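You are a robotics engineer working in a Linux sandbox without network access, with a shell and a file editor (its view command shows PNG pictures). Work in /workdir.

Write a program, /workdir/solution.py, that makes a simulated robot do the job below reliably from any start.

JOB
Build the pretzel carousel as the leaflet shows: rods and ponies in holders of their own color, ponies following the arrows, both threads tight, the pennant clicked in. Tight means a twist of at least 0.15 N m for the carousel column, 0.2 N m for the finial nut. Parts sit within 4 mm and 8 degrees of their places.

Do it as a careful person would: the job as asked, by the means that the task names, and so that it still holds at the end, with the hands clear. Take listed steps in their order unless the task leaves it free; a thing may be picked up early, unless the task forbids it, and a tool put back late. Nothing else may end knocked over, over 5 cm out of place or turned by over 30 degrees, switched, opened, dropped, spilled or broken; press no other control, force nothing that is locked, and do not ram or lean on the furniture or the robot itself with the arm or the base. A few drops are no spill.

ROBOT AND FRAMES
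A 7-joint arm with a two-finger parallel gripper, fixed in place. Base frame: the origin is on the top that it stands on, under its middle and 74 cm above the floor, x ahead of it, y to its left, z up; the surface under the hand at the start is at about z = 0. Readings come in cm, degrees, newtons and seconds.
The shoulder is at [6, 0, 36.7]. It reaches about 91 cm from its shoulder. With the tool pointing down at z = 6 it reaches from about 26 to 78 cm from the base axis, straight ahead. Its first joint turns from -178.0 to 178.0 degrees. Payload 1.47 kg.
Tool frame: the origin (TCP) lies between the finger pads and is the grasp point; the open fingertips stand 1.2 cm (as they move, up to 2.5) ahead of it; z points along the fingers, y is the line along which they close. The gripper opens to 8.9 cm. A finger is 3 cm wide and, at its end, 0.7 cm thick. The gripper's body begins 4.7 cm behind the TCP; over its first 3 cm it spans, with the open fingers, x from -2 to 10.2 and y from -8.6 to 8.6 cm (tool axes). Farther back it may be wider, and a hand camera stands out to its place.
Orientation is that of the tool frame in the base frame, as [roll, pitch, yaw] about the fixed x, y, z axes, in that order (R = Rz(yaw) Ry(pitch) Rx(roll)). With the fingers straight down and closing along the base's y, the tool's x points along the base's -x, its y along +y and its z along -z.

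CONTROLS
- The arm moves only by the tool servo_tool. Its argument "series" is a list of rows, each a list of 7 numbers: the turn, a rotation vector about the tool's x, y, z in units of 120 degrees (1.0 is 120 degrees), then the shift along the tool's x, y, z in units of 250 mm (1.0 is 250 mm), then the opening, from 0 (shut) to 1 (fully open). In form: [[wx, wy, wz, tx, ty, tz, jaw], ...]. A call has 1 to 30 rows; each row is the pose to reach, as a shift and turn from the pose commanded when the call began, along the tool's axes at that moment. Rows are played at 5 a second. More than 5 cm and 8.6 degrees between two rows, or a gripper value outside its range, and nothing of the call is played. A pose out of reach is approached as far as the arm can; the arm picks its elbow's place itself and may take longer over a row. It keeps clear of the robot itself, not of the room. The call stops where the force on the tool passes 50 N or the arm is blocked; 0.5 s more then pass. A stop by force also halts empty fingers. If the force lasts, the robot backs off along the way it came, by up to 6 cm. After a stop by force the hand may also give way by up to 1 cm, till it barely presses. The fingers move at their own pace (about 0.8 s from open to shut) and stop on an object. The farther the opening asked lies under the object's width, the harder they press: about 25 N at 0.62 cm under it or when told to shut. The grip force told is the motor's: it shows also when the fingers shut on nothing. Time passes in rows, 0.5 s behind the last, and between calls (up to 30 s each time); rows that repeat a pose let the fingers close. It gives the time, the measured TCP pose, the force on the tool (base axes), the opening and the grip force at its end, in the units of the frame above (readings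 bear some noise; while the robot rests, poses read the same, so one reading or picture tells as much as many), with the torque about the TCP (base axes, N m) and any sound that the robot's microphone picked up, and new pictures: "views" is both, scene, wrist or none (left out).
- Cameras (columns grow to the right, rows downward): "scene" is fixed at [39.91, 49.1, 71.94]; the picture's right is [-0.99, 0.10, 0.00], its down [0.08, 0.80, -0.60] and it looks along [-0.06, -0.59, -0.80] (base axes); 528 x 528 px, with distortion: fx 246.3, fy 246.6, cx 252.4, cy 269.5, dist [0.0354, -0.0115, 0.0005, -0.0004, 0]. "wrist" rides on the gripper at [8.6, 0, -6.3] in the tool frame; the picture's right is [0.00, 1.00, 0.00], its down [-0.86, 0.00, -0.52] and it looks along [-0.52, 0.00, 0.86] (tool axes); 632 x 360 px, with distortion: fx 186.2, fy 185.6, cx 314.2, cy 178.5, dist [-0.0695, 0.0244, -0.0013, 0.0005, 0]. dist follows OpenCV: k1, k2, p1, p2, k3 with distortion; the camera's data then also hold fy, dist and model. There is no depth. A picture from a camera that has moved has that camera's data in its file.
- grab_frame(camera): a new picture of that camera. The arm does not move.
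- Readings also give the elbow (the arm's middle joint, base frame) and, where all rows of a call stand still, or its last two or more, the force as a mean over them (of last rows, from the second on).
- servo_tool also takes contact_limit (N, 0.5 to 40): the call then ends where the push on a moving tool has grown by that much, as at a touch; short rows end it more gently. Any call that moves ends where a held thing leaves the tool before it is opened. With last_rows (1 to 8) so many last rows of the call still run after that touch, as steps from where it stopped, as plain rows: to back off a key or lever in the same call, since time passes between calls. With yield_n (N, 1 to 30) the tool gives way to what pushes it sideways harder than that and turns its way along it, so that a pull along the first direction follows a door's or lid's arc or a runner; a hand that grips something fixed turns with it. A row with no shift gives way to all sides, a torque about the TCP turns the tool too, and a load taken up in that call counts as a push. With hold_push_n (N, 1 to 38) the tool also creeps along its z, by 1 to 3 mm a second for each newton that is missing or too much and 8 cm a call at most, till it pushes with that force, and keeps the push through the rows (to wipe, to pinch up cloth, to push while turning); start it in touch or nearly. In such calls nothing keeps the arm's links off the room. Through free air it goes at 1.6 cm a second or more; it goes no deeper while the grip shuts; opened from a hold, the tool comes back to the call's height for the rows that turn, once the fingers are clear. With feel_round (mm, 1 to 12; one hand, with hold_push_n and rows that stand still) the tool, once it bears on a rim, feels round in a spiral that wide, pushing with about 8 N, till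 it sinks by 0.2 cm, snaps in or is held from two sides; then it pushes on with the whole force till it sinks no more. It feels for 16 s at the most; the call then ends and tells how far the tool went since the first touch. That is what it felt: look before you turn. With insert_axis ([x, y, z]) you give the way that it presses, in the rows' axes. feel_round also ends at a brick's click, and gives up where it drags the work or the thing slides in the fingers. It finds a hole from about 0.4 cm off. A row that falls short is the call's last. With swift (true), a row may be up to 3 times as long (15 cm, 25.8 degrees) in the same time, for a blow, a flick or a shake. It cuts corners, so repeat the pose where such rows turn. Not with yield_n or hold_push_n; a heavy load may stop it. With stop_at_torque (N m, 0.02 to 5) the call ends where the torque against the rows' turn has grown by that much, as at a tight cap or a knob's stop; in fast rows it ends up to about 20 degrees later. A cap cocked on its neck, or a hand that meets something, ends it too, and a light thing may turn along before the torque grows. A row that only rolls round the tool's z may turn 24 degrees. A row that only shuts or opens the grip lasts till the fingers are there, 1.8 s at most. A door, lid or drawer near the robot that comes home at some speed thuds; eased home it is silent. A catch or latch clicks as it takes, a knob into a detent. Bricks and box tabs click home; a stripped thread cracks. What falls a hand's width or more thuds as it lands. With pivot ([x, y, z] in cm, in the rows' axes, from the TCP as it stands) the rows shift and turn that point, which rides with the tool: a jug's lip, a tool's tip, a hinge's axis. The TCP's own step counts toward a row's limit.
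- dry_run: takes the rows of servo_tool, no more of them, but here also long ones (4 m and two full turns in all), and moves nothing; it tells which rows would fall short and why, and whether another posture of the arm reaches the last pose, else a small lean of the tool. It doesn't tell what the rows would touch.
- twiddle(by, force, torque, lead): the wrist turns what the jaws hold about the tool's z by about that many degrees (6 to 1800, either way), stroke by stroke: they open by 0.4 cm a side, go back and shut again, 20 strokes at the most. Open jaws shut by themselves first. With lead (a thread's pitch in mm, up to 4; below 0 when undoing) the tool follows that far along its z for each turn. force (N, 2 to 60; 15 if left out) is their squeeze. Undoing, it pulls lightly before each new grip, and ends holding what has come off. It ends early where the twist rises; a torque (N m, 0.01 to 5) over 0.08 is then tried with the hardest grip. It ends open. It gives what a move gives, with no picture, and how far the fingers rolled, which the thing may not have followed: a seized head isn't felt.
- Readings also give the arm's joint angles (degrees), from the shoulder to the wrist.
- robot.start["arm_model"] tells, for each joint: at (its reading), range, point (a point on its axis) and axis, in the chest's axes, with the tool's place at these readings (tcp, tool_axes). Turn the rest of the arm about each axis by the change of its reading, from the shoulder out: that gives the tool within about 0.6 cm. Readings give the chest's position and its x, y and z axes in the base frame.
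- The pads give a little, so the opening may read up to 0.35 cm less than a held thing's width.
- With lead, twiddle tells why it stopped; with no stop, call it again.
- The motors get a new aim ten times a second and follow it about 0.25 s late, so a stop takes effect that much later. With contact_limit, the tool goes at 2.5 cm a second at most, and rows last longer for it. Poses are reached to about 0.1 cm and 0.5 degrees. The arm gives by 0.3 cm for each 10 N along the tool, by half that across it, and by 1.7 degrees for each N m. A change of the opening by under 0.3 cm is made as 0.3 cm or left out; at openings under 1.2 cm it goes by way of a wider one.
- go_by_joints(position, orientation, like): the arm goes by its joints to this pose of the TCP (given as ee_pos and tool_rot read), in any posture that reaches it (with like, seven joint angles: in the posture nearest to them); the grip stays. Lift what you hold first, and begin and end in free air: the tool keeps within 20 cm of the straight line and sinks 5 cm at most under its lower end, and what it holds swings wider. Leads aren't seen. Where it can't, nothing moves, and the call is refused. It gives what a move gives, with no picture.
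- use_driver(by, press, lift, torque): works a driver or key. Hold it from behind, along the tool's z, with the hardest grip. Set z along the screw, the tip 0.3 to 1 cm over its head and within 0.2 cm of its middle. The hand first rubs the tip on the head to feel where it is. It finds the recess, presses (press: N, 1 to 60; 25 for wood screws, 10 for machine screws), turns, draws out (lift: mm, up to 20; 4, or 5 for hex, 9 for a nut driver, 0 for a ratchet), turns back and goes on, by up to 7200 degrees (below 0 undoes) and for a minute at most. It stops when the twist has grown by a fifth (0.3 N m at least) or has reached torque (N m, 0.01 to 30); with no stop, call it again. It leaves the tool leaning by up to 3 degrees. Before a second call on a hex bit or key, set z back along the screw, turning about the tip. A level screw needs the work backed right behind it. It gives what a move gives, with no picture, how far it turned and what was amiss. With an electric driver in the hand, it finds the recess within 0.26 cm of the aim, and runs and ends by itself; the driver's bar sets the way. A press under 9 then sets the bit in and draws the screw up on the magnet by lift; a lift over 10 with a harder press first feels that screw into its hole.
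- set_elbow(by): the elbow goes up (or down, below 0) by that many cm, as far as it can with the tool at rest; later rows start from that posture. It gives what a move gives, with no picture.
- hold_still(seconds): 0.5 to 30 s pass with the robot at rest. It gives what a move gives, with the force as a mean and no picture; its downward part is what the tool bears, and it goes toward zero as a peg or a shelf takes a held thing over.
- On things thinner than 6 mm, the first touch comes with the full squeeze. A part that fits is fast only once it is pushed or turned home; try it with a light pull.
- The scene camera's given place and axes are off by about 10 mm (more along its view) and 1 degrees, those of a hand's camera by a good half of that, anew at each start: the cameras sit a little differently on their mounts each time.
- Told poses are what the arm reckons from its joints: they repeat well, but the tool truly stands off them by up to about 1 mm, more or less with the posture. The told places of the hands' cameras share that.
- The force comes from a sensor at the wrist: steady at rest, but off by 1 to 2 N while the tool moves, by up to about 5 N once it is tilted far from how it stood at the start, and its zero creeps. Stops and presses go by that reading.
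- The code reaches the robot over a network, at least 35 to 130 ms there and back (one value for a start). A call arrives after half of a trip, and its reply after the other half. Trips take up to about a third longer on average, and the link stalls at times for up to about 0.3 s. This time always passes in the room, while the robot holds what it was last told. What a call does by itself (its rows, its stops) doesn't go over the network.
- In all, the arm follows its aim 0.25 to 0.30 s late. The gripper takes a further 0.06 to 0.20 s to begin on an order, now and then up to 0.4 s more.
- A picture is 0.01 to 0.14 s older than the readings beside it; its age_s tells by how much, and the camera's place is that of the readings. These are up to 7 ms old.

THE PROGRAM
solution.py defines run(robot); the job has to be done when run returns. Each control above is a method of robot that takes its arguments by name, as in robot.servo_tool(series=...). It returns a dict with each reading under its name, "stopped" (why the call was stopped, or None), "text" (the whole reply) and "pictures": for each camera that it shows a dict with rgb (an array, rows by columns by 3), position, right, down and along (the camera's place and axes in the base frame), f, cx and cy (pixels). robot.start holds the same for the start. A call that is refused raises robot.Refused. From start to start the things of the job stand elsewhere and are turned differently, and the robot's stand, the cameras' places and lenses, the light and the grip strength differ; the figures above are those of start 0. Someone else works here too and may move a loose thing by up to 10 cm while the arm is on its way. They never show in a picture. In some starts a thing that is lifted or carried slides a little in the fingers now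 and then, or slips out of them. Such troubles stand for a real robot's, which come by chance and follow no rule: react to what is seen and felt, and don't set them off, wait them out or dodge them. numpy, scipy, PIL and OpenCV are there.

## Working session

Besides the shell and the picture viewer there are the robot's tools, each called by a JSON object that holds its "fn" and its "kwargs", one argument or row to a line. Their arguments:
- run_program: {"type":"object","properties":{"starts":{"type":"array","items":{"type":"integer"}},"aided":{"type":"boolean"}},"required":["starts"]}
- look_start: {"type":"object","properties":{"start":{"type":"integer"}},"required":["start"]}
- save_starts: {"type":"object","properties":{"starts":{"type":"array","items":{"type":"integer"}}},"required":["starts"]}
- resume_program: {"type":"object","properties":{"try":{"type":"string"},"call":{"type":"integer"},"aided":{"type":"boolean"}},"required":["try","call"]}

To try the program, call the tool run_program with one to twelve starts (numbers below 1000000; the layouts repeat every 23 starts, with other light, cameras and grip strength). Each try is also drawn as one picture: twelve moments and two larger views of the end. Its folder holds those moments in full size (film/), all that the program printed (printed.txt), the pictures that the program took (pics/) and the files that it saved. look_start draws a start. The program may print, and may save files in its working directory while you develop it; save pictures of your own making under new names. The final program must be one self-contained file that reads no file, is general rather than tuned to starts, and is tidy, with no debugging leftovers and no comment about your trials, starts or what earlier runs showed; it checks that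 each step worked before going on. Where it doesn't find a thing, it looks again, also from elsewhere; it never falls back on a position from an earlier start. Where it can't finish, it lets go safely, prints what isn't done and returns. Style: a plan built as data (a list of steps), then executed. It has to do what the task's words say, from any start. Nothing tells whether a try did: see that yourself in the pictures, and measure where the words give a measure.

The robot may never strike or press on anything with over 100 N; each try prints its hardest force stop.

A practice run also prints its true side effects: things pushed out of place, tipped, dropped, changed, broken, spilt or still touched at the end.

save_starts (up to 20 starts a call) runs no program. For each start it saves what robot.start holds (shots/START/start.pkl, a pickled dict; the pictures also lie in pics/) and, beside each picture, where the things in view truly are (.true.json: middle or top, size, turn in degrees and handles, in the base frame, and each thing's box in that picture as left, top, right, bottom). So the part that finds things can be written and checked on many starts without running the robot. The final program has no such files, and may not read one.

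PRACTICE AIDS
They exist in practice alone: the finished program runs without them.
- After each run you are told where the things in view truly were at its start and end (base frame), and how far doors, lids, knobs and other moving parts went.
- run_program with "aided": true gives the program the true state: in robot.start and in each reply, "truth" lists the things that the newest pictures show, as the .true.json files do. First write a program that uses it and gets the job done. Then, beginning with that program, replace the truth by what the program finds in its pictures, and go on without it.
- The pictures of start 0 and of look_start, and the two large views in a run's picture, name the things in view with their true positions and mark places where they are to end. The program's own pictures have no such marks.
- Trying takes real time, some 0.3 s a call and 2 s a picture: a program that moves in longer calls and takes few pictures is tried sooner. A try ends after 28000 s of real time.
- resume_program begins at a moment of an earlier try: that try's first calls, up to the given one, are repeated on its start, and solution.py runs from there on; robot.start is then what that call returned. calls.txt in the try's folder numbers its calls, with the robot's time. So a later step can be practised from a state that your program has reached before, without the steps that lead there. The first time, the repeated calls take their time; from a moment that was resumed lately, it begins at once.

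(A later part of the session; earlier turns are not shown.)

```bash
cd /workdir && cat src/g_fit.py src/h_search.py t_find.py
```

```text
# ---------------------------------------------------------------- things, and fitting their outlines to pictures

class Thing:
    """Something on the table. Its pose is kept relative to its host, so it follows whatever it stands in."""

    def __init__(self, name, shape, colour=None):
        self.name, self.shape, self.colour = name, shape, colour
        self.host, self.local, self.guests = None, np.eye(4), []
        self.rest = next(iter(shape.rests))

    @property
    def T(self):
        return self.host.T @ self.local if self.host else self.local

    def put(self, local, host=None):
        if self.host:
            self.host.guests.remove(self)
        if host:
            host.guests.append(self)
        self.host, self.local = host, local
        return self

    def root(self):
        return self.host.root() if self.host else self

    def family(self):
        return [self] + [member for guest in self.guests for member in guest.family()]

    def blocks(self):
        return self.shape.blocks.moved(self.T)


def bulk(things):
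    return sum((thing.blocks() for thing in things), Blocks())


def twist(x):
    return frame(x[:3], Rotation.from_rotvec(x[3:], degrees=True).as_matrix())


def seen_outline(things, view, hiders):
    """Points on the things' outlines that the view should show, their pixels and the outline's normals there."""
    rows = []
    for thing in things:
        for solid in thing.shape.solids:
            W = thing.T @ solid.T
            r = solid.outline(apply(inv(W), view.eye))
            rows.append(np.c_[apply(W, r[:, :3]), r[:, 3:6] @ W[:3, :3].T, r[:, 6:] @ W[:3, :3].T])
    rows = np.concatenate(rows)
    rows = rows[view.inside(view.project(rows[:, :3]), 5)]
    for blocks, grow in ((bulk(things), -0.06), (hiders, 0.1), (view.hand, 0.15)):
        rows = rows[~blocks.hides(view.eye, rows[:, :3], grow)]
    P, along = rows[:, :3], rows[:, 3:6] / np.linalg.norm(rows[:, 3:6], axis=1, keepdims=True)
    uv = view.project(P)
    tangent = view.project(P + 0.01 * along) - uv
    normal = tangent[:, ::-1] * (-1, 1) / (np.linalg.norm(tangent, axis=1, keepdims=True) + 1e-12)
    outward = ((view.project(P + 0.01 * rows[:, 6:]) - uv) * normal).sum(axis=1, keepdims=True)
    return P, uv, normal * np.sign(outward)


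def edge_offsets(view, uv, normal, radius):
    """Pixels along each normal to the nearest clear edge, or nan. A wide search heeds only where the table begins."""
    steps = np.arange(-radius - 1, radius + 1.01, 0.25)
    line = sample(view.colours["table"] if radius > 6 else view.smooth, uv[:, None] + normal[:, None] * steps[:, None])
    change, steps = line[:, 8:] - line[:, :-8], steps[4:-4]
    contrast = 50 * change if radius > 6 else np.linalg.norm(change, axis=2)
    peaks = np.zeros(contrast.shape, bool)
    peaks[:, 2:-2] = (contrast[:, 2:-2] >= contrast[:, 1:-3]) & (contrast[:, 2:-2] > contrast[:, 3:-1])
    k = np.clip(np.argmax(peaks * contrast * np.exp(-0.5 * (steps / radius) ** 2), axis=1), 2, len(steps) - 3)
    i = np.arange(len(k))
    a, b, c = contrast[i, k - 2], contrast[i, k], contrast[i, k + 2]
    offset = steps[k] + 0.5 * np.clip(0.5 * (a - c) / np.minimum(a - 2 * b + c, -1e-6), -1, 1)
    return np.where(peaks[i, k] & (b > 14), offset, np.nan)


class Fit:
    """A thing whose pose is to be fitted: 'spread' tells how far it may be off along and about the axes of 'about'."""

    def __init__(self, thing, spread, about=None, hiders=Blocks(), members=None):
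        self.thing, self.spread, self.hiders = thing, np.maximum(spread, 1e-4), hiders
        self.members = members or thing.family()
        self.about = frame(thing.T[:3, 3]) if about is None else about
        self.before = thing.T
        self.count, self.match = 0, 0.0

    def set(self, x):
        T = self.about @ twist(x) @ inv(self.about) @ self.before
        self.thing.local = inv(self.thing.host.T) @ T if self.thing.host else T


def slopes(T, P, pull):
    """Change of the pixel offsets with a shift (cm) and a turn (degrees) in the frame T."""
    pull = pull @ T[:3, :3]
    return np.c_[pull, np.cross(apply(inv(T), P), pull) * math.pi / 180]


def adjust(fits, views, radii=(5, 3, 2, 1.5), mount=None):
    """Moves the things till their outlines lie on the pictures' edges; with 'mount' also the camera on its bracket."""
    spread = np.concatenate([fit.spread for fit in fits] + [np.full(6, 1e-4 if mount is None else 0.7)])
    x = np.zeros(len(spread))
    for radius in radii:
        A, b, owner = [], [], []
        for (k, fit), view in itertools.product(enumerate(fits), views):
            P, uv, normal = seen_outline(fit.members, view, fit.hiders)
            pull = np.stack([((view.project(P + 0.01 * e) - uv) * normal).sum(axis=1) * 100 for e in np.eye(3)], axis=1)
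            J = np.zeros((len(P), len(x)))
            J[:, 6 * k:6 * k + 6], J[:, -6:] = slopes(fit.about @ twist(x[6 * k:6 * k + 6]), P, pull), -slopes(view.T, P, pull)
            A.append(J)
            b.append(edge_offsets(view, uv, normal, radius))
            owner.append(np.full(len(P), k))
        A, b, owner = np.concatenate(A), np.concatenate(b), np.concatenate(owner)
        found, b, step = np.isfinite(b), np.nan_to_num(b), np.zeros(len(x))
        for scale in np.maximum(0.35, 0.6 * radius * 0.7 ** np.arange(10)):
            weight = 2 * found / (1 + ((b - A @ step) / scale / 1.5) ** 2) ** 2
            step = np.linalg.solve((A.T * weight) @ A + np.diag(spread ** -2), (A.T * weight) @ b - x / spread ** 2)
        close = found & (np.abs(b - A @ step) < 0.8)
        x += step
        for k, fit in enumerate(fits):
            fit.set(x[6 * k:6 * k + 6])
            fit.count = int((owner == k).sum())
            fit.match = close[owner == k].sum() / max(fit.count, 1)
        for view in views if mount is not None else ():
            view.T = view.told @ mount @ twist(x[-6:])
    return None if mount is None else mount @ twist(x[-6:])


# ---------------------------------------------------------------- finding things by their colours

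CELL = 0.5


def colour_spots(things):
    """The things' coloured points in the base frame, by colour."""
    spots = collections.defaultdict(list)
    for thing in things:
        for k, (colour, P) in enumerate(thing.shape.spots):
            spots[thing.colour if colour == "own" else colour, id(thing.shape), k].append(apply(thing.T, P))
    return [(key[0], np.concatenate(P)) for key, P in spots.items()]


def agreement(colour, P, views, hiders):
    """Mean likeness to a colour of those points that the views show; None if they show none."""
    values = []
    for view in views:
        uv = view.project(P)
        shown = view.inside(uv) & ~(hiders + view.hand).hides(view.eye, P, 0.15)
        values += list(likenesses(sample(view.tone, uv[shown]))[colour])
    return float(np.mean(values)) if values else None


class Chart:
    """What several views show over the table, as layers of colour at any height."""

    def __init__(self, table, views, hiders):
        self.table, self.views, self.layers = table, views, {}
        self.border = 50
        self.cells = grid(*(np.arange(-h - self.border * CELL, h + self.border * CELL, CELL) for h in table.half))
        self.layers["inside", 0] = (np.abs(self.cells[..., :2]) < table.half).all(axis=-1).astype(np.float32)
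        self.clear = []
        for view in views:
            rows, columns = view.rgb.shape[:2]
            rays = view.rays(grid(np.arange(2, columns, 4), np.arange(2, rows, 4))[..., :2])
            ends = view.eye + rays * (view.eye[2] / np.maximum(-rays[:, 2:], 0.2))
            hidden = (view.hand + hiders).hides(view.eye, ends, 0.4).reshape(-1, len(range(2, rows, 4))).T
            self.clear.append(cv2.resize(1 - hidden.astype(np.float32), (columns, rows)))

    @functools.lru_cache(maxsize=None)
    def pixels(self, z):
        P = apply(self.table.T, self.cells + z * UP)
        UV = [view.project(P).astype(np.float32) for view in self.views]
        return [(uv, view.inside(uv) * sample(clear, uv)) for view, clear, uv in zip(self.views, self.clear, UV)]

    def layer(self, colour, z):
        if colour == "around":
            return 0.25 + 0.75 * self.layer("table", z)
        if (colour, z) not in self.layers:
            total, weight = 0.02, 0.1
            for view, (uv, shown) in zip(self.views, self.pixels(z)):
                total, weight = total + shown * sample(view.colours[colour], uv), weight + shown
            self.layers[colour, z] = (total / weight).astype(np.float32)
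        return self.layers[colour, z]

    def scores(self, spots, yaw):
        """How well the spots, turned by yaw, fit with their origin at each cell of the table."""
        b = self.border
        rows, columns = np.array(self.cells.shape[:2]) - 2 * b
        score = 1.0
        for colour, P in spots:
            total = np.zeros((rows, columns), np.float32)
            for (i, j, _), z in zip(np.round(P @ rot("z", yaw).T / CELL).astype(int) + b, np.round(P[:, 2] * 2) / 2):
                total += self.layer(colour, z)[i:i + rows, j:j + columns]
            score = score * (total / len(P) + 0.03)
        return score ** (1 / len(spots))

    def search(self, thing, rest, taken, near=None):
        """The best pose for a thing that lies that way, with its guests, off the taken blocks: (score, pose)."""
        before, thing.local = thing.local, thing.shape.rests[rest].pose
        spots, blocks = colour_spots(thing.family()), thing.blocks()
        thing.local = before
        around = grid(np.arange(-23, 23, 0.4), np.arange(-23, 23, 0.4)).reshape(-1, 3)
        apart = np.min([blocks.distances(around + z * UP).min(axis=0) for z in (0.4, 1.2)], axis=0)
        around = around[np.abs(apart - 1.2) < 0.2]
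        spots.append(("around", around[np.argsort(np.arctan2(around[:, 1], around[:, 0]))][::max(1, len(around) // 28)]))
        places = apply(self.table.T, self.cells[self.border:-self.border, self.border:-self.border])
        allowed = taken.distances(places.reshape(-1, 3) + 0.8 * UP).min(axis=0).reshape(places.shape[:2]) > 0.3
        if near is not None:
            allowed &= np.linalg.norm((places - near)[..., :2], axis=-1) < 16
        period = 360 / len(thing.shape.turns) if rest == "upright" else 360
        count = math.ceil(math.radians(period) * max(np.abs(P[:, :2]).max() for _, P in spots) / 0.8)
        best = (0.0, None)
        for yaw in np.arange(count) * period / count:
            score = self.scores(spots, yaw) * allowed
            k = np.unravel_index(np.argmax(score), score.shape)
            if score[k] > best[0]:
                best = (float(score[k]), flat(*places[k][:2], yaw_of(self.table.T) + yaw) @ thing.shape.rests[rest].pose)
        return best


from dv import *
ims=[]
for d in rdir(sys.argv[1]):
    st=int(d.split('start')[1]); V=[pview(f) for f in sorted(glob.glob(d+'/p0*.pkl'))[:6]]
    th=true_things(full_truth(st)); th+=true_holders(th); t0=time.time(); tab=Table(V)
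    rack=Thing('rack',RACK); tray=Thing('tray',TRAY)
    for T in SOCKETS: Thing('rod',ROD,'candy').put(T,rack)
    for T in STALLS: Thing('pony',PONY,'paint').put(T,tray)
    found=[]; out=[]; ch=Chart(tab,V,STAND); taken=cylinder(11,0,8); H=STAND
    for t in [Thing('base',BASE),Thing('leaflet',LEAFLET),Thing('canopy',CANOPY),rack,tray,Thing('guide',GUIDE),Thing('peg',PEG_BLOCK),Thing('column',COLUMN),Thing('nut',NUT)]:
        s,T=ch.search(t,t.rest,taken); t.put(T); found.append(t); taken+=t.blocks()
        F=Fit(t,(1,1,0,0,0,5),hiders=H,members=[t] if t is tray else None)
        m=adjust([F],V,(9,7,4,2.5,1.5),np.eye(4) if t.name=='base' else None)
        if t.name=='leaflet': H=H+t.blocks(); ch=Chart(tab,V,H)
        e=[norm((x.T-t.T)[:2,3]) for x in th if x.shape is t.shape]
        out.append('%s %.2f %.2f %s'%(t.name[:4],s,F.match,'%.2f'%e[0] if e else ''))
    print(st,'%.1fs'%(time.time()-t0),'|'.join(out))
    if len(ims)<16:
      for t in (rack,tray,found[2],found[-2]):
        v=min(V,key=lambda v:norm(v.project(t.T[:3,3])-(316,120))); ims.append(overlay(t.family(),v,400,H))
sheet(ims,4)
```

```bash
cd /workdir && cat src/i_motion.py src/j_arm.py src/k_job.py dev.py dv.py fake.py
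```

```text
# ---------------------------------------------------------------- postures and routes

BRANCHES = [(0, 0), (30, 0), (-30, 0), (60, 0), (-60, 0), (85, 0), (-85, 0), (30, 1), (-30, 1), (60, 1), (-60, 1)]
LEAST_SLACK = np.array([8, 8, 8, 3.5, 10, 12, 12])
ARM_MARGIN = 2.5
TRAVEL_MARGIN = 2.2


def padded(balls, margin):
    return balls + (0, 0, 0, margin)


def hand_balls(width, load=np.zeros((0, 4))):
    return np.r_[finger_balls(width), palm_balls(width), load]


class Motion:
    """Finds postures and routes that keep the arm, and the balls that ride on its tool, off given blocks."""

    def __init__(self, start):
        self.kin = Kinematics(start)

    def within_limits(self, Q):
        return (self.kin.slack(Q) > LEAST_SLACK).all(axis=-1)

    def strain(self, Q):
        """Cost of postures: near a limit or a singularity the arm is apt to swing its elbow."""
        tight = np.maximum(0, 1 - self.kin.slack(Q) / (3 * LEAST_SLACK)).sum(axis=-1)
        return (2.5 * tight + np.abs(Q[..., 2]) / 45 + 1.2 * (np.abs(Q[..., 4]) > 100)
                + 1.5 * np.maximum(0, 1 - np.abs(Q[..., 5]) / 20) + 2 * np.maximum(0, 1 - Q[..., 3] / 40))

    def postures(self, goals):
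        """For each goal, its postures as (strain, joints), the easiest first."""
        found = [[] for _ in goals]
        for roll, flip in BRANCHES if len(goals) else ():
            Q, ok = self.kin.solve(goals, roll, flip)
            strain = self.strain(Q)
            for k in np.flatnonzero(ok & self.within_limits(Q)):
                found[k].append((strain[k], Q[k]))
        return [sorted(options, key=lambda option: option[0]) for options in found]

    def spare(self, q, riders, blocks):
        """Room to spare in one posture; below 0 something is too near."""
        links = self.kin.links(q[None])[0]
        arm = arm_balls(links)
        riders = moved_balls(links[6] @ self.kin.tool, riders)
        trunk, outer = arm[ARM_LINKS <= 2], np.r_[arm[ARM_LINKS == 5], riders[::3]]
        own = (np.linalg.norm(trunk[:, None, :3] - outer[:, :3], axis=2) - trunk[:, 3:] - outer[:, 3]).min()
        return min(blocks.gap(padded(arm[ARM_LINKS > 0], ARM_MARGIN)), blocks.gap(riders), own - 1.0)

    def swing(self, a, b):
        """Postures on the way from a to b, close enough to miss nothing between them."""
        n = math.ceil(np.abs(b - a) @ (0.8, 0.8, 0.5, 0.6, 0.35, 0.35, 0.15) / 1.5) + 1
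        return np.linspace(a, b, n + 1)

    def route(self, a, b, riders, blocks):
        """Postures to pass on the way from a to b, b included; None where there is no way."""
        riders = padded(riders, TRAVEL_MARGIN - 0.4)
        floors = {0: min(0, self.spare(a, riders, blocks) - 0.2), 1: min(0, self.spare(b, riders, blocks) - 0.2)}
        nodes = np.array([a, b] + self.vias(a, b, riders, blocks))
        cost = np.linalg.norm((nodes[:, None] - nodes) * (1, 1, 0.6, 0.8, 0.6, 0.6, 0.4), axis=2) + 25
        free = set()
        for _ in range(150):
            _, before = dijkstra(cost, indices=1, return_predecessors=True)
            if before[0] < 0:
                return None
            path = [0]
            while path[-1] != 1:
                path.append(before[path[-1]])
            for i, j in zip(path, path[1:]):
                if (i, j) not in free:
                    Q = self.swing(nodes[i], nodes[j])
                    floor = np.linspace(floors.get(i, 0), floors.get(j, 0), len(Q))
                    order = np.random.default_rng(0).permutation(len(Q))
                    if any(self.spare(Q[k], riders, blocks) < floor[k] for k in order):
                        cost[i, j] = cost[j, i] = np.inf
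                        break
                    free.add((i, j))
            else:
                return list(nodes[path[1:]])
        return None

    def vias(self, a, b, riders, blocks):
        """Free postures that a route may use: both ends raised or drawn in, and some scattered between them."""
        seeds, goals = [], []
        for q in (a, b, (a + b) / 2):
            T = self.kin.forward(q)[0]
            out = (T[:3, 3] - self.kin.shoulder) * (1, 1, 0)
            for rise, pull in itertools.product((6, 13, 22, 32), (0, 0.6)):
                seeds.append(q)
                goals.append(shifted(T, rise * UP + pull * (42 / norm(out) - 1) * out))
        Q, ok = self.kin.refine(seeds, np.array(goals), 25)
        Q = Q[ok]
        if len(Q):
            rng = np.random.default_rng(1)
            mixes = np.where(rng.random((60, 7)) < 0.5, Q[rng.integers(len(Q), size=60)], Q[rng.integers(len(Q), size=60)])
            Q = np.r_[Q, mixes + rng.normal(0, 12, (60, 7))]
        return [q for q in Q[(self.kin.slack(Q) > 3).all(axis=1)] if self.spare(q, riders, blocks) > 0.3]

    def legs(self, a, b):
        """The swing from a to b, cut into legs over which the tool stays near a straight line."""
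        P = self.kin.forward(np.linspace(a, b, 9))[:, :3, 3]
        astray = np.linalg.norm(P - np.linspace(P[0], P[-1], 9), axis=1).max()
        if astray < 14 and P[:, 2].min() > min(P[0, 2], P[-1, 2]) - 3:
            return [b]
        return self.legs(a, (a + b) / 2) + self.legs((a + b) / 2, b)

    def along(self, q, poses):
        """Postures that follow poses from q, as far as the arm can without a jump."""
        Q, ok = self.kin.refine(np.tile(q, (len(poses), 1)), np.array(poses), 25)
        ok &= self.within_limits(Q) & (np.abs(np.diff(np.r_[[q], Q], axis=0)).max(axis=1) < 14)
        return Q[:np.argmin(np.r_[ok, False])]


# ---------------------------------------------------------------- the arm

class Arm:
    """The robot's controls in terms of frames, with the latest readings."""

    def __init__(self, robot):
        self.robot = robot
        self.reading = robot.start
        self.asked_width = min(robot.start["gripper_width"], FULL_OPENING)

    @property
    def tool(self):
        return frame(self.reading["ee_pos"], Rotation.from_euler("xyz", self.reading["tool_rot"], degrees=True).as_matrix())

    @property
    def joints(self):
        return np.array(self.reading["joint angles"], float)

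    @property
    def width(self):
        return self.reading["gripper_width"]

    def call(self, control, **arguments):
        try:
            self.reading = getattr(self.robot, control)(**arguments)
        except self.robot.Refused as refusal:
            raise Trouble(f"{control} was refused: {refusal}") from refusal
        return self.reading

    def play(self, rows, **options):
        jaw = self.asked_width / FULL_OPENING
        return self.call("servo_tool", series=[[*map(float, row), jaw] for row in rows], views="none", **options)

    def slide(self, goal, step=3.0, turn=6.0, **options):
        """Moves the tool straight to the goal; tells whether it got there without a stop."""
        while True:
            D = inv(self.tool) @ goal
            w = Rotation.from_matrix(D[:3, :3]).as_rotvec(degrees=True)
            n = max(1, math.ceil(norm(D[:3, 3]) / step), math.ceil(norm(w) / turn))
            rows = [np.r_[w / 120, D[:3, 3] / 25] * k / n for k in range(1, min(n, 29) + 1)]
            if self.play(rows + rows[-1:], **options)["stopped"]:
                return False
            if n <= 29:
                return True

    def set_jaws(self, width):
        self.asked_width = min(max(width, 0.0), FULL_OPENING)
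        self.play([np.zeros(6)])

    def swing(self, goal, posture):
        self.call("go_by_joints", position=goal[:3, 3].tolist(), like=posture.tolist(),
                  orientation=Rotation.from_matrix(goal[:3, :3]).as_euler("xyz", degrees=True).tolist())
        if self.reading["stopped"]:
            raise Trouble(f"the arm was stopped on its way: {self.reading['stopped']}")

    def picture(self, camera="wrist"):
        return self.robot.grab_frame(camera=camera)["pictures"][camera]


# ---------------------------------------------------------------- looking about

def camera_pose(target, side, lean, distance):
    """Tool frame from which the hand's camera has the target in the middle of its picture."""
    R = hand_pose((0, 0, 0), side, lean)[:3, :3]
    return frame(target - R @ (CAMERA_LOOK * distance + CAMERA_PLACE), R)


class Job:
    def __init__(self, robot):
        self.arm = Arm(robot)
        self.motion = Motion(robot.start)
        self.mount = np.eye(4)
        self.table = Table([View(picture) for picture in robot.start["pictures"].values()])
        self.things = {}

    def obstacles(self):
        return self.table.room + self.table.top + self.table.unexplored

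    def riders(self):
        return hand_balls(round(self.arm.width, 1))

    def look(self):
        return View(self.arm.picture(), self.arm.tool, hand_blocks(self.arm.width), self.mount)

    def travel(self, goal, posture):
        """Goes through free air to a pose; tells whether there was a way."""
        route = self.motion.route(self.arm.joints, posture, self.riders(), self.obstacles())
        if route is None:
            return False
        stops = [q for a, b in zip([self.arm.joints] + route, route) for q in self.motion.legs(a, b)]
        for q in stops[:-1]:
            self.arm.swing(self.motion.kin.forward(q)[0], q)
        self.arm.swing(goal, posture)
        return True

    def view_of(self, target, distance):
        """Takes a picture of a point from the handiest free place; None where there is none."""
        choices = list(itertools.product(range(0, 360, 20), (-60, -45, -31, -15, 0, 15)))
        goals = [camera_pose(target, side, lean, distance) for side, lean in choices]
        options = [(0.5 * strain + abs(lean + 31) / 15 + norm(q - self.arm.joints) / 80, goal, q)
                   for (side, lean), goal, postures in zip(choices, goals, self.motion.postures(goals))
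                   for strain, q in postures]
        riders, blocks = padded(self.riders(), TRAVEL_MARGIN), self.obstacles()
        free = ((goal, q) for _, goal, q in sorted(options, key=lambda option: option[0])
                if self.motion.spare(q, riders, blocks) > 0.5)
        for goal, q in itertools.islice(free, 4):
            if self.travel(goal, q):
                return self.look()
        return None

    def survey(self):
        tool = self.arm.tool
        self.arm.slide(shifted(tool, max(0, TALLEST + 8 - tool[2, 3]) * UP))
        shoulder = self.motion.kin.shoulder * (1, 1, 0)
        spots = [apply(self.table.T, (x, y, 0)) - shoulder for x in (-33, 0, 33) for y in (-15, 15)]
        spots = [shoulder + d * np.clip(norm(d), 28, 68) / norm(d) for d in spots]
        views = []
        while spots:
            spots.sort(key=lambda spot: -norm(spot - self.arm.tool[:3, 3]))
            views.append(self.view_of(spots.pop(), 46))
        return [view for view in views if view]
# development wrapper: logs every call and keeps every picture
import sys; sys.path.insert(0,'/workdir')
import pickle, time, numpy as np
SKIP=('time','ee_pos','tool_rot','contact_force','torque','gripper_width','gripper_force','joint angles','elbow','chest position','chest axes',"joints allow a turn about the tool's z of",'stops so far','mean force','hardest press of base, trunk or arm so far')
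def P(*a):
    with open('log.txt','a') as f: print(*a,file=f)
class Spy:
    def __init__(s,r): s.r=r; s.start=r.start; s.Refused=r.Refused; s.last=r.start; s.n=0; s.calls=0; s.truth=None
    def __getattr__(s,name):
        def f(**k):
            s.calls+=1
            try: l=getattr(s.r,name)(**k)
            except s.Refused as e: P(s.calls,name,'REFUSED',e); raise
            if name=='grab_frame':
                d=dict(l['pictures'][k['camera']]); d.update(ee_pos=s.last['ee_pos'],tool_rot=s.last['tool_rot'],w=s.last['gripper_width'],q=s.last['joint angles'],truth=l.get('truth'))
                s.truth=l.get('truth'); pickle.dump(d,open('p%03d.pkl'%s.n,'wb')); P(s.calls,'pic p%03d'%s.n); s.n+=1
                return l
            o={a:(np.round(b,2).tolist() if not isinstance(b,str) else b) for a,b in k.items() if a not in('series','views','position','orientation','like')}
            q=np.array(l['joint angles']); ex=''
            if 'like' in k: ex='dq %.0f'%np.abs(q-k['like']).max()
            elif 'series' in k: ex='n%d d%.2f dq3 %.0f'%(len(k['series']),25*np.linalg.norm(k['series'][-1][3:6]),q[2]-s.last['joint angles'][2])
            P(s.calls,name[:5],o or '',ex,'t',l['time'],l['ee_pos'],l['tool_rot'],'F',l['contact_force'],'T',l['torque'],'w',l['gripper_width'],'q',[round(x) for x in q])
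            t=[x for x in l['text'].split('\n') if x.split(':')[0] not in SKIP]
            if t: P('   ',[x.replace('the force on the tool changed by as much as was asked','TOUCH').split('; the commanded')[0] for x in t])
            s.last=l
            return l
        return f
import sys; sys.path.insert(0,'/workdir')
import pickle,glob,time
from lib import *
import geo
np.set_printoptions(precision=2,suppress=True,linewidth=170)
def rpy(r): return Rotation.from_euler('xyz',r,degrees=True).as_matrix()
def pview(path,mount=np.eye(4)):
    p=pickle.load(open(path,'rb')); v=View(p,frame(p['ee_pos'],rpy(p['tool_rot'])),hand_blocks(p['w']),mount); v.pic=p; return v
def rdir(run,st=''): return sorted(glob.glob(f'/workdir/runs/{run}_start{st or "*"}'))
def true_things(truth):
    out=[]
    for t in truth:
        n=t['name']; c=np.array(t['centre']); z0=t['foot_top_z'][0]
        sh={'base':BASE,'guide':GUIDE,'rod':ROD,'pony':PONY,'canopy':CANOPY,'column':COLUMN,'nut':NUT}.get(n.split()[-1])
        if sh is None: continue
        th=Thing(n,sh,n.split()[0] if sh in(ROD,PONY) else None)
        if sh is COLUMN and t['tilt']>45: th.put(flat(c[0],c[1],t['yaw'])@flat(-8.54,0)@sh.rests['lying'].pose)
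        else: th.put(flat(c[0],c[1],t['yaw'],z0))
        out.append(th)
    return out
def overlay(things,v,size=400,hiders=Blocks(),pad=8,label=''):
    P,uv,n=seen_outline(things,v,hiders)
    if not len(uv): return np.zeros((size,size,3),np.uint8)
    m=(uv.min(0)+uv.max(0))/2; h=np.ptp(uv,axis=0).max()/2+pad; k=size/2/h
    M=np.array([[k,0,size/2-k*m[0]],[0,k,size/2-k*m[1]]])
    im=cv2.warpAffine(v.rgb.astype(np.uint8)[:,:,::-1],M,(size,size),flags=cv2.INTER_CUBIC)
    for q in uv: cv2.circle(im,tuple(np.round((M@[*q,1])*16).astype(int)),14,(0,0,255),-1,cv2.LINE_AA,4)
    cv2.putText(im,label,(3,14),0,.5,(0,255,255))
    return im
def sheet(ims,c=4):
    ims=list(ims)
    while len(ims)%c: ims.append(ims[0]*0)
    cv2.imwrite('/workdir/v/a.png',np.vstack([np.hstack(ims[i:i+c]) for i in range(0,len(ims),c)]))
def true_holders(th):
    rods=[t for t in th if t.shape is ROD]; pk=np.mean([t.T[:3,3] for t in rods if t.colour=='pink'],0); wh=np.mean([t.T[:3,3] for t in rods if t.colour=='white'],0)
    c=(pk+wh)/2+(wh-pk)/11.4*(-1.9); rack=Thing('rack',RACK).put(flat(c[0],c[1],heading(pk-wh)-90))
    po=[t for t in th if t.shape is PONY]; c=np.mean([t.T[:3,3] for t in po],0); tray=Thing('tray',TRAY).put(flat(c[0],c[1],yaw_of(po[0].T)))
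    return rack,tray
def full_truth(st):
    T=geo.truth(st%23); o={}
    for t in T: o[(t['name'],tuple(np.round(t['centre'],0)))]=t
    return list(o.values())
# kinematic stand-in for the robot, for offline planning tests
from meas import *
class Fake:
    class Refused(Exception): pass
    def __init__(s,i):
        s.start=geo.start(i); s.K=Kinematics(s.start); s.q=np.array(s.start['joint angles']); s.w=8.87; s.log=[]
    def rep(s):
        T=s.K.forward(s.q)[0]
        return {'ee_pos':T[:3,3],'tool_rot':Rotation.from_matrix(T[:3,:3]).as_euler('xyz',degrees=True),'joint angles':s.q,'gripper_width':s.w,'stopped':None,'text':''}
    def servo_tool(s,series,**k):
        T=s.K.forward(s.q)[0]
        for r in series:
            G=T@frame(np.array(r[3:6])*25,Rotation.from_rotvec(np.array(r[:3])*120,degrees=True).as_matrix())
            s.q=s.K.refine([s.q],G[None])[0][0]; s.w=r[6]*8.9
        return s.rep()
    def go_by_joints(s,position,orientation,like):
        s.log.append(np.abs(np.array(like)-s.q).max().round()); s.q=np.array(like); return s.rep()
    def grab_frame(s,camera): s.log.append('pic'); return {'pictures':s.start['pictures']}
```

```bash
cd /workdir; cat mk.sh solution.py; sed -i 's/self.border = 50/self.border = 66/' src/h_search.py && sh mk.sh && python t_find.py 024
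```

```text
cat src/0_head.py src/[a-y]_*.py > lib.py
import sys; sys.path.insert(0,'/workdir')
from lib import *
import dev, pickle
def run(robot):
    pickle.dump(dict(robot.start),open('start.pkl','wb'))
    j=Job(dev.Spy(robot))
    j.survey()
2 3.8s base 0.76 0.89 0.05|leaf 0.91 0.79 |cano 0.81 0.80 0.01|rack 0.87 0.77 0.06|tray 0.82 0.64 0.25|guid 0.87 0.87 0.09|peg 0.93 0.89 |colu 0.92 0.80 0.05|nut 0.93 0.81 
20 3.3s base 0.77 0.96 0.00|leaf 0.91 0.60 |cano 0.66 0.74 0.08|rack 0.88 0.70 0.08|tray 0.82 0.64 0.08|guid 0.94 0.93 0.06|peg 0.95 0.81 |colu 0.96 0.77 0.07|nut 0.93 0.78 
29 3.6s base 0.81 0.93 0.06|leaf 0.92 0.66 |cano 0.82 0.85 0.16|rack 0.89 0.70 0.15|tray 0.81 0.70 0.12|guid 0.93 0.88 0.09|peg 0.94 0.75 |colu 0.96 0.86 0.27|nut 0.96 0.75 
3 3.7s base 0.77 0.86 0.23|leaf 0.91 0.81 |cano 0.71 0.63 0.16|rack 0.86 0.74 0.19|tray 0.85 0.68 0.12|guid 0.92 0.87 0.18|peg 1.00 0.61 |colu 0.97 0.80 0.30|nut 0.95 0.60 
37 3.6s base 0.74 0.94 0.14|leaf 0.86 0.76 |cano 0.76 0.65 0.13|rack 0.85 0.58 0.22|tray 0.89 0.83 0.13|guid 0.90 0.89 0.12|peg 1.00 0.76 |colu 0.96 0.82 0.21|nut 0.95 0.79 
41 3.8s base 0.75 0.91 0.18|leaf 0.92 0.76 |cano 0.79 0.85 0.16|rack 0.86 0.76 0.17|tray 0.88 0.81 0.14|guid 0.90 0.94 0.19|peg 1.00 0.75 |colu 0.92 0.83 0.19|nut 0.91 0.84 
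56 3.6s base 0.80 0.92 0.15|leaf 0.93 0.72 |cano 0.71 0.74 0.26|rack 0.86 0.67 0.06|tray 0.88 0.65 0.13|guid 0.93 0.95 0.15|peg 1.01 0.65 |colu 0.97 0.82 0.18|nut 0.97 0.77 
7 3.7s base 0.84 0.86 0.01|leaf 0.90 0.77 |cano 0.74 0.68 0.15|rack 0.87 0.75 0.11|tray 0.85 0.78 0.08|guid 0.87 0.84 0.10|peg 1.01 0.64 |colu 0.97 0.81 0.05|nut 0.95 0.77 
```

View /workdir/start0/pics/000_scene.png

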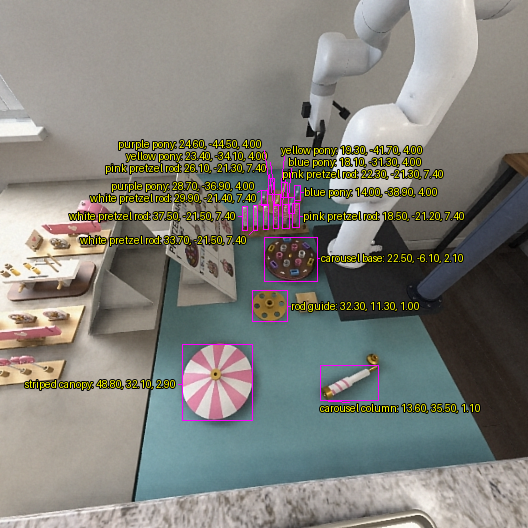

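View /workdir/v/a.png

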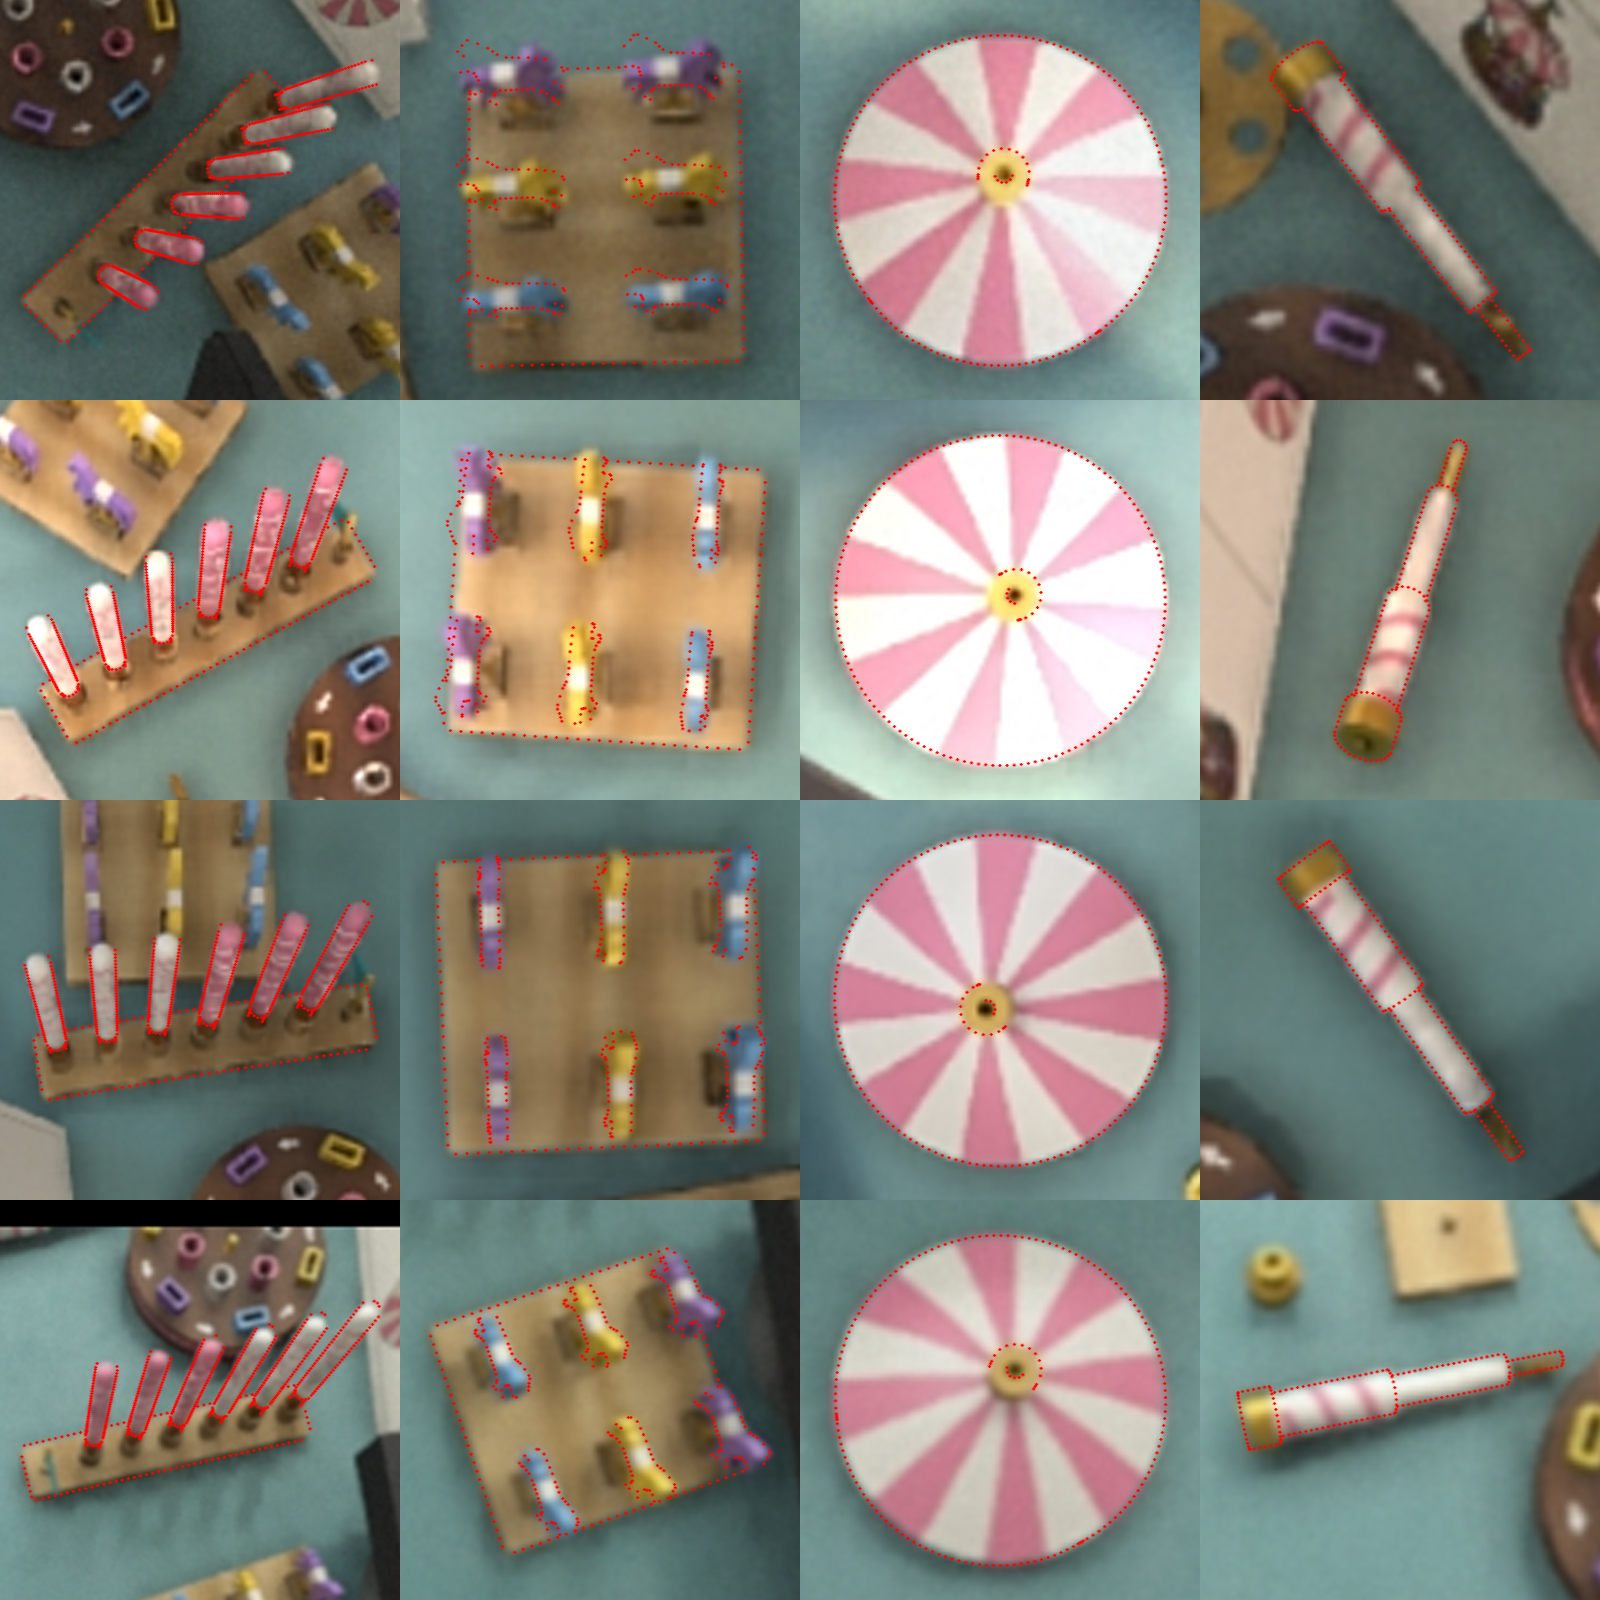

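```bash
cd /workdir && ls runs | tr '\n' ' '; ls runs/021* runs/014* | head -40; for r in 012 013 014 019 020; do echo == $r; cut -c1-260 runs/${r}_*/log.txt 2>/dev/null | grep -n -i -E "twid|torque|twist" | head -12; done
```

```text
003_start19 004_start6 005_start21 006_start6 007_start21 008_start21 009_start21 010_start21 011_start21 012_start21 013_start21 014_start21 015_start21 016_start21 017_start21 018_start21 019_start21 020_start21 021_start21 024_start2 024_start20 024_start29 024_start3 024_start37 024_start41 024_start56 024_start7 runs/014_start21:
calls.txt
film
film.png
g0.pkl
g1.pkl
g2.pkl
g3.pkl
g4.pkl
g5.pkl
log.txt
pics
printed.txt
solution.py

runs/021_start21:
a5.pkl
calls.txt
film
film.png
log.txt
pics
printed.txt
solution.py
== 012
== 013
== 014
== 019
1:twidd  t 499.8 [47.14, 1.22, 21.44] [-179.3, 0.4, -150.8] F [-0.4, -0.5, 0.0] T [0.09, -0.07, 0.0] w 4.15 0.1 q [-2, -2, 3, 139, 0, 42, 153]
4:twidd  t 534.9 [47.11, 1.26, 21.31] [-179.7, -0.7, -66.4] F [-0.4, 0.0, -0.2] T [0.01, -0.06, 0.0] w 4.15 0.0 q [0, -1, 2, 139, -1, 42, 69]
5:    ['fingers rolled: 309.0', 'strokes: 4', 'stopped: the twist at the wrist rose to the torque asked for']
== 020
```

```bash
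cd /workdir && for r in 009 010 011 012 013; do echo == $r; cat runs/${r}_*/solution.py | tail -22 | cut -c1-220;  cut -c1-230 runs/${r}_*/printed.txt | tail -14; done 2>/dev/null | head -150
```

```text
== 009
import sys; sys.path.insert(0,'/workdir')
from xl import *
def run(robot):
    a=A(robot); a.jaw=0
    for k in range(3):
        a.call('twiddle',by=360,force=20,torque=0.22,lead=1.25); tr(a,'carousel')
        P(a.last['text'])
== 010
import sys; sys.path.insert(0,'/workdir')
from xl import *
def run(robot):
    a=A(robot); a.jaw=0
    for k in range(2):
        a.call('twiddle',by=720,force=20,torque=0.22,lead=1.4); tr(a,'carousel')
== 011
import sys; sys.path.insert(0,'/workdir')
from xl import *
def run(robot):
    a=A(robot); a.jaw=2.5/8.9
    a.move(a.T@frame(R=rot('z',-140)),turn=23)
    a.grip(0)
    a.move(a.T@frame((0,0,0.1),R=rot('z',270)),turn=20,stop_at_torque=0.08); tr(a,'carousel')
    a.grip(2.5)
    a.move(a.T@frame(R=rot('z',-200)),turn=23)
    a.grip(0)
    for k in range(22):
        a.move(a.T@frame(R=rot('z',8)),turn=4.1,hold=2); tr(a,'carousel')
== 012
import sys; sys.path.insert(0,'/workdir')
from xl import *
def run(robot):
    a=A(robot); a.jaw=2.5/8.9
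    a.move(a.T@frame(R=rot('z',-85)),turn=23)
    a.grip(0)
    a.move(a.T@frame((0,0,0.07),R=rot('z',170)),turn=20,stop_at_torque=0.08); tr(a,'column')
    a.grip(2.5)
    a.move(a.T@frame(R=rot('z',-170)),turn=23)
    a.grip(0)
    a.move(a.T@frame((0,0,0.05),R=rot('z',130)),turn=20,stop_at_torque=0.08); tr(a,'column')
    a.grip(2.5)
    a.move(a.T@frame(R=rot('z',-110)),turn=23)
    a.grip(0)
    for k in range(20):
        a.move(a.T@frame(R=rot('z',5)),turn=2.6,hold=2); tr(a,'carousel')
== 013
import sys; sys.path.insert(0,'/workdir')
from xl import *
def run(robot):
    a=A(robot); a.jaw=0
    a.grip(4.5); a.by((0,0,10))
    c=np.array([47.08,1.24,0])
    def G(side): return hand_pose(c+UP*8.3,side,35)@frame((0,0,-0.8))
    a.go(G(20)@frame((0,0,-9))@frame((2,0,0)))
    a.move(G(20),step=2,contact_limit=4)
    a.grip(0); a.snap('a'); a.snap('b','scene')
    for k in range(1,16):
        a.move(G(20-3*k),turn=1.6,hold=2); tr(a,'carousel')
```

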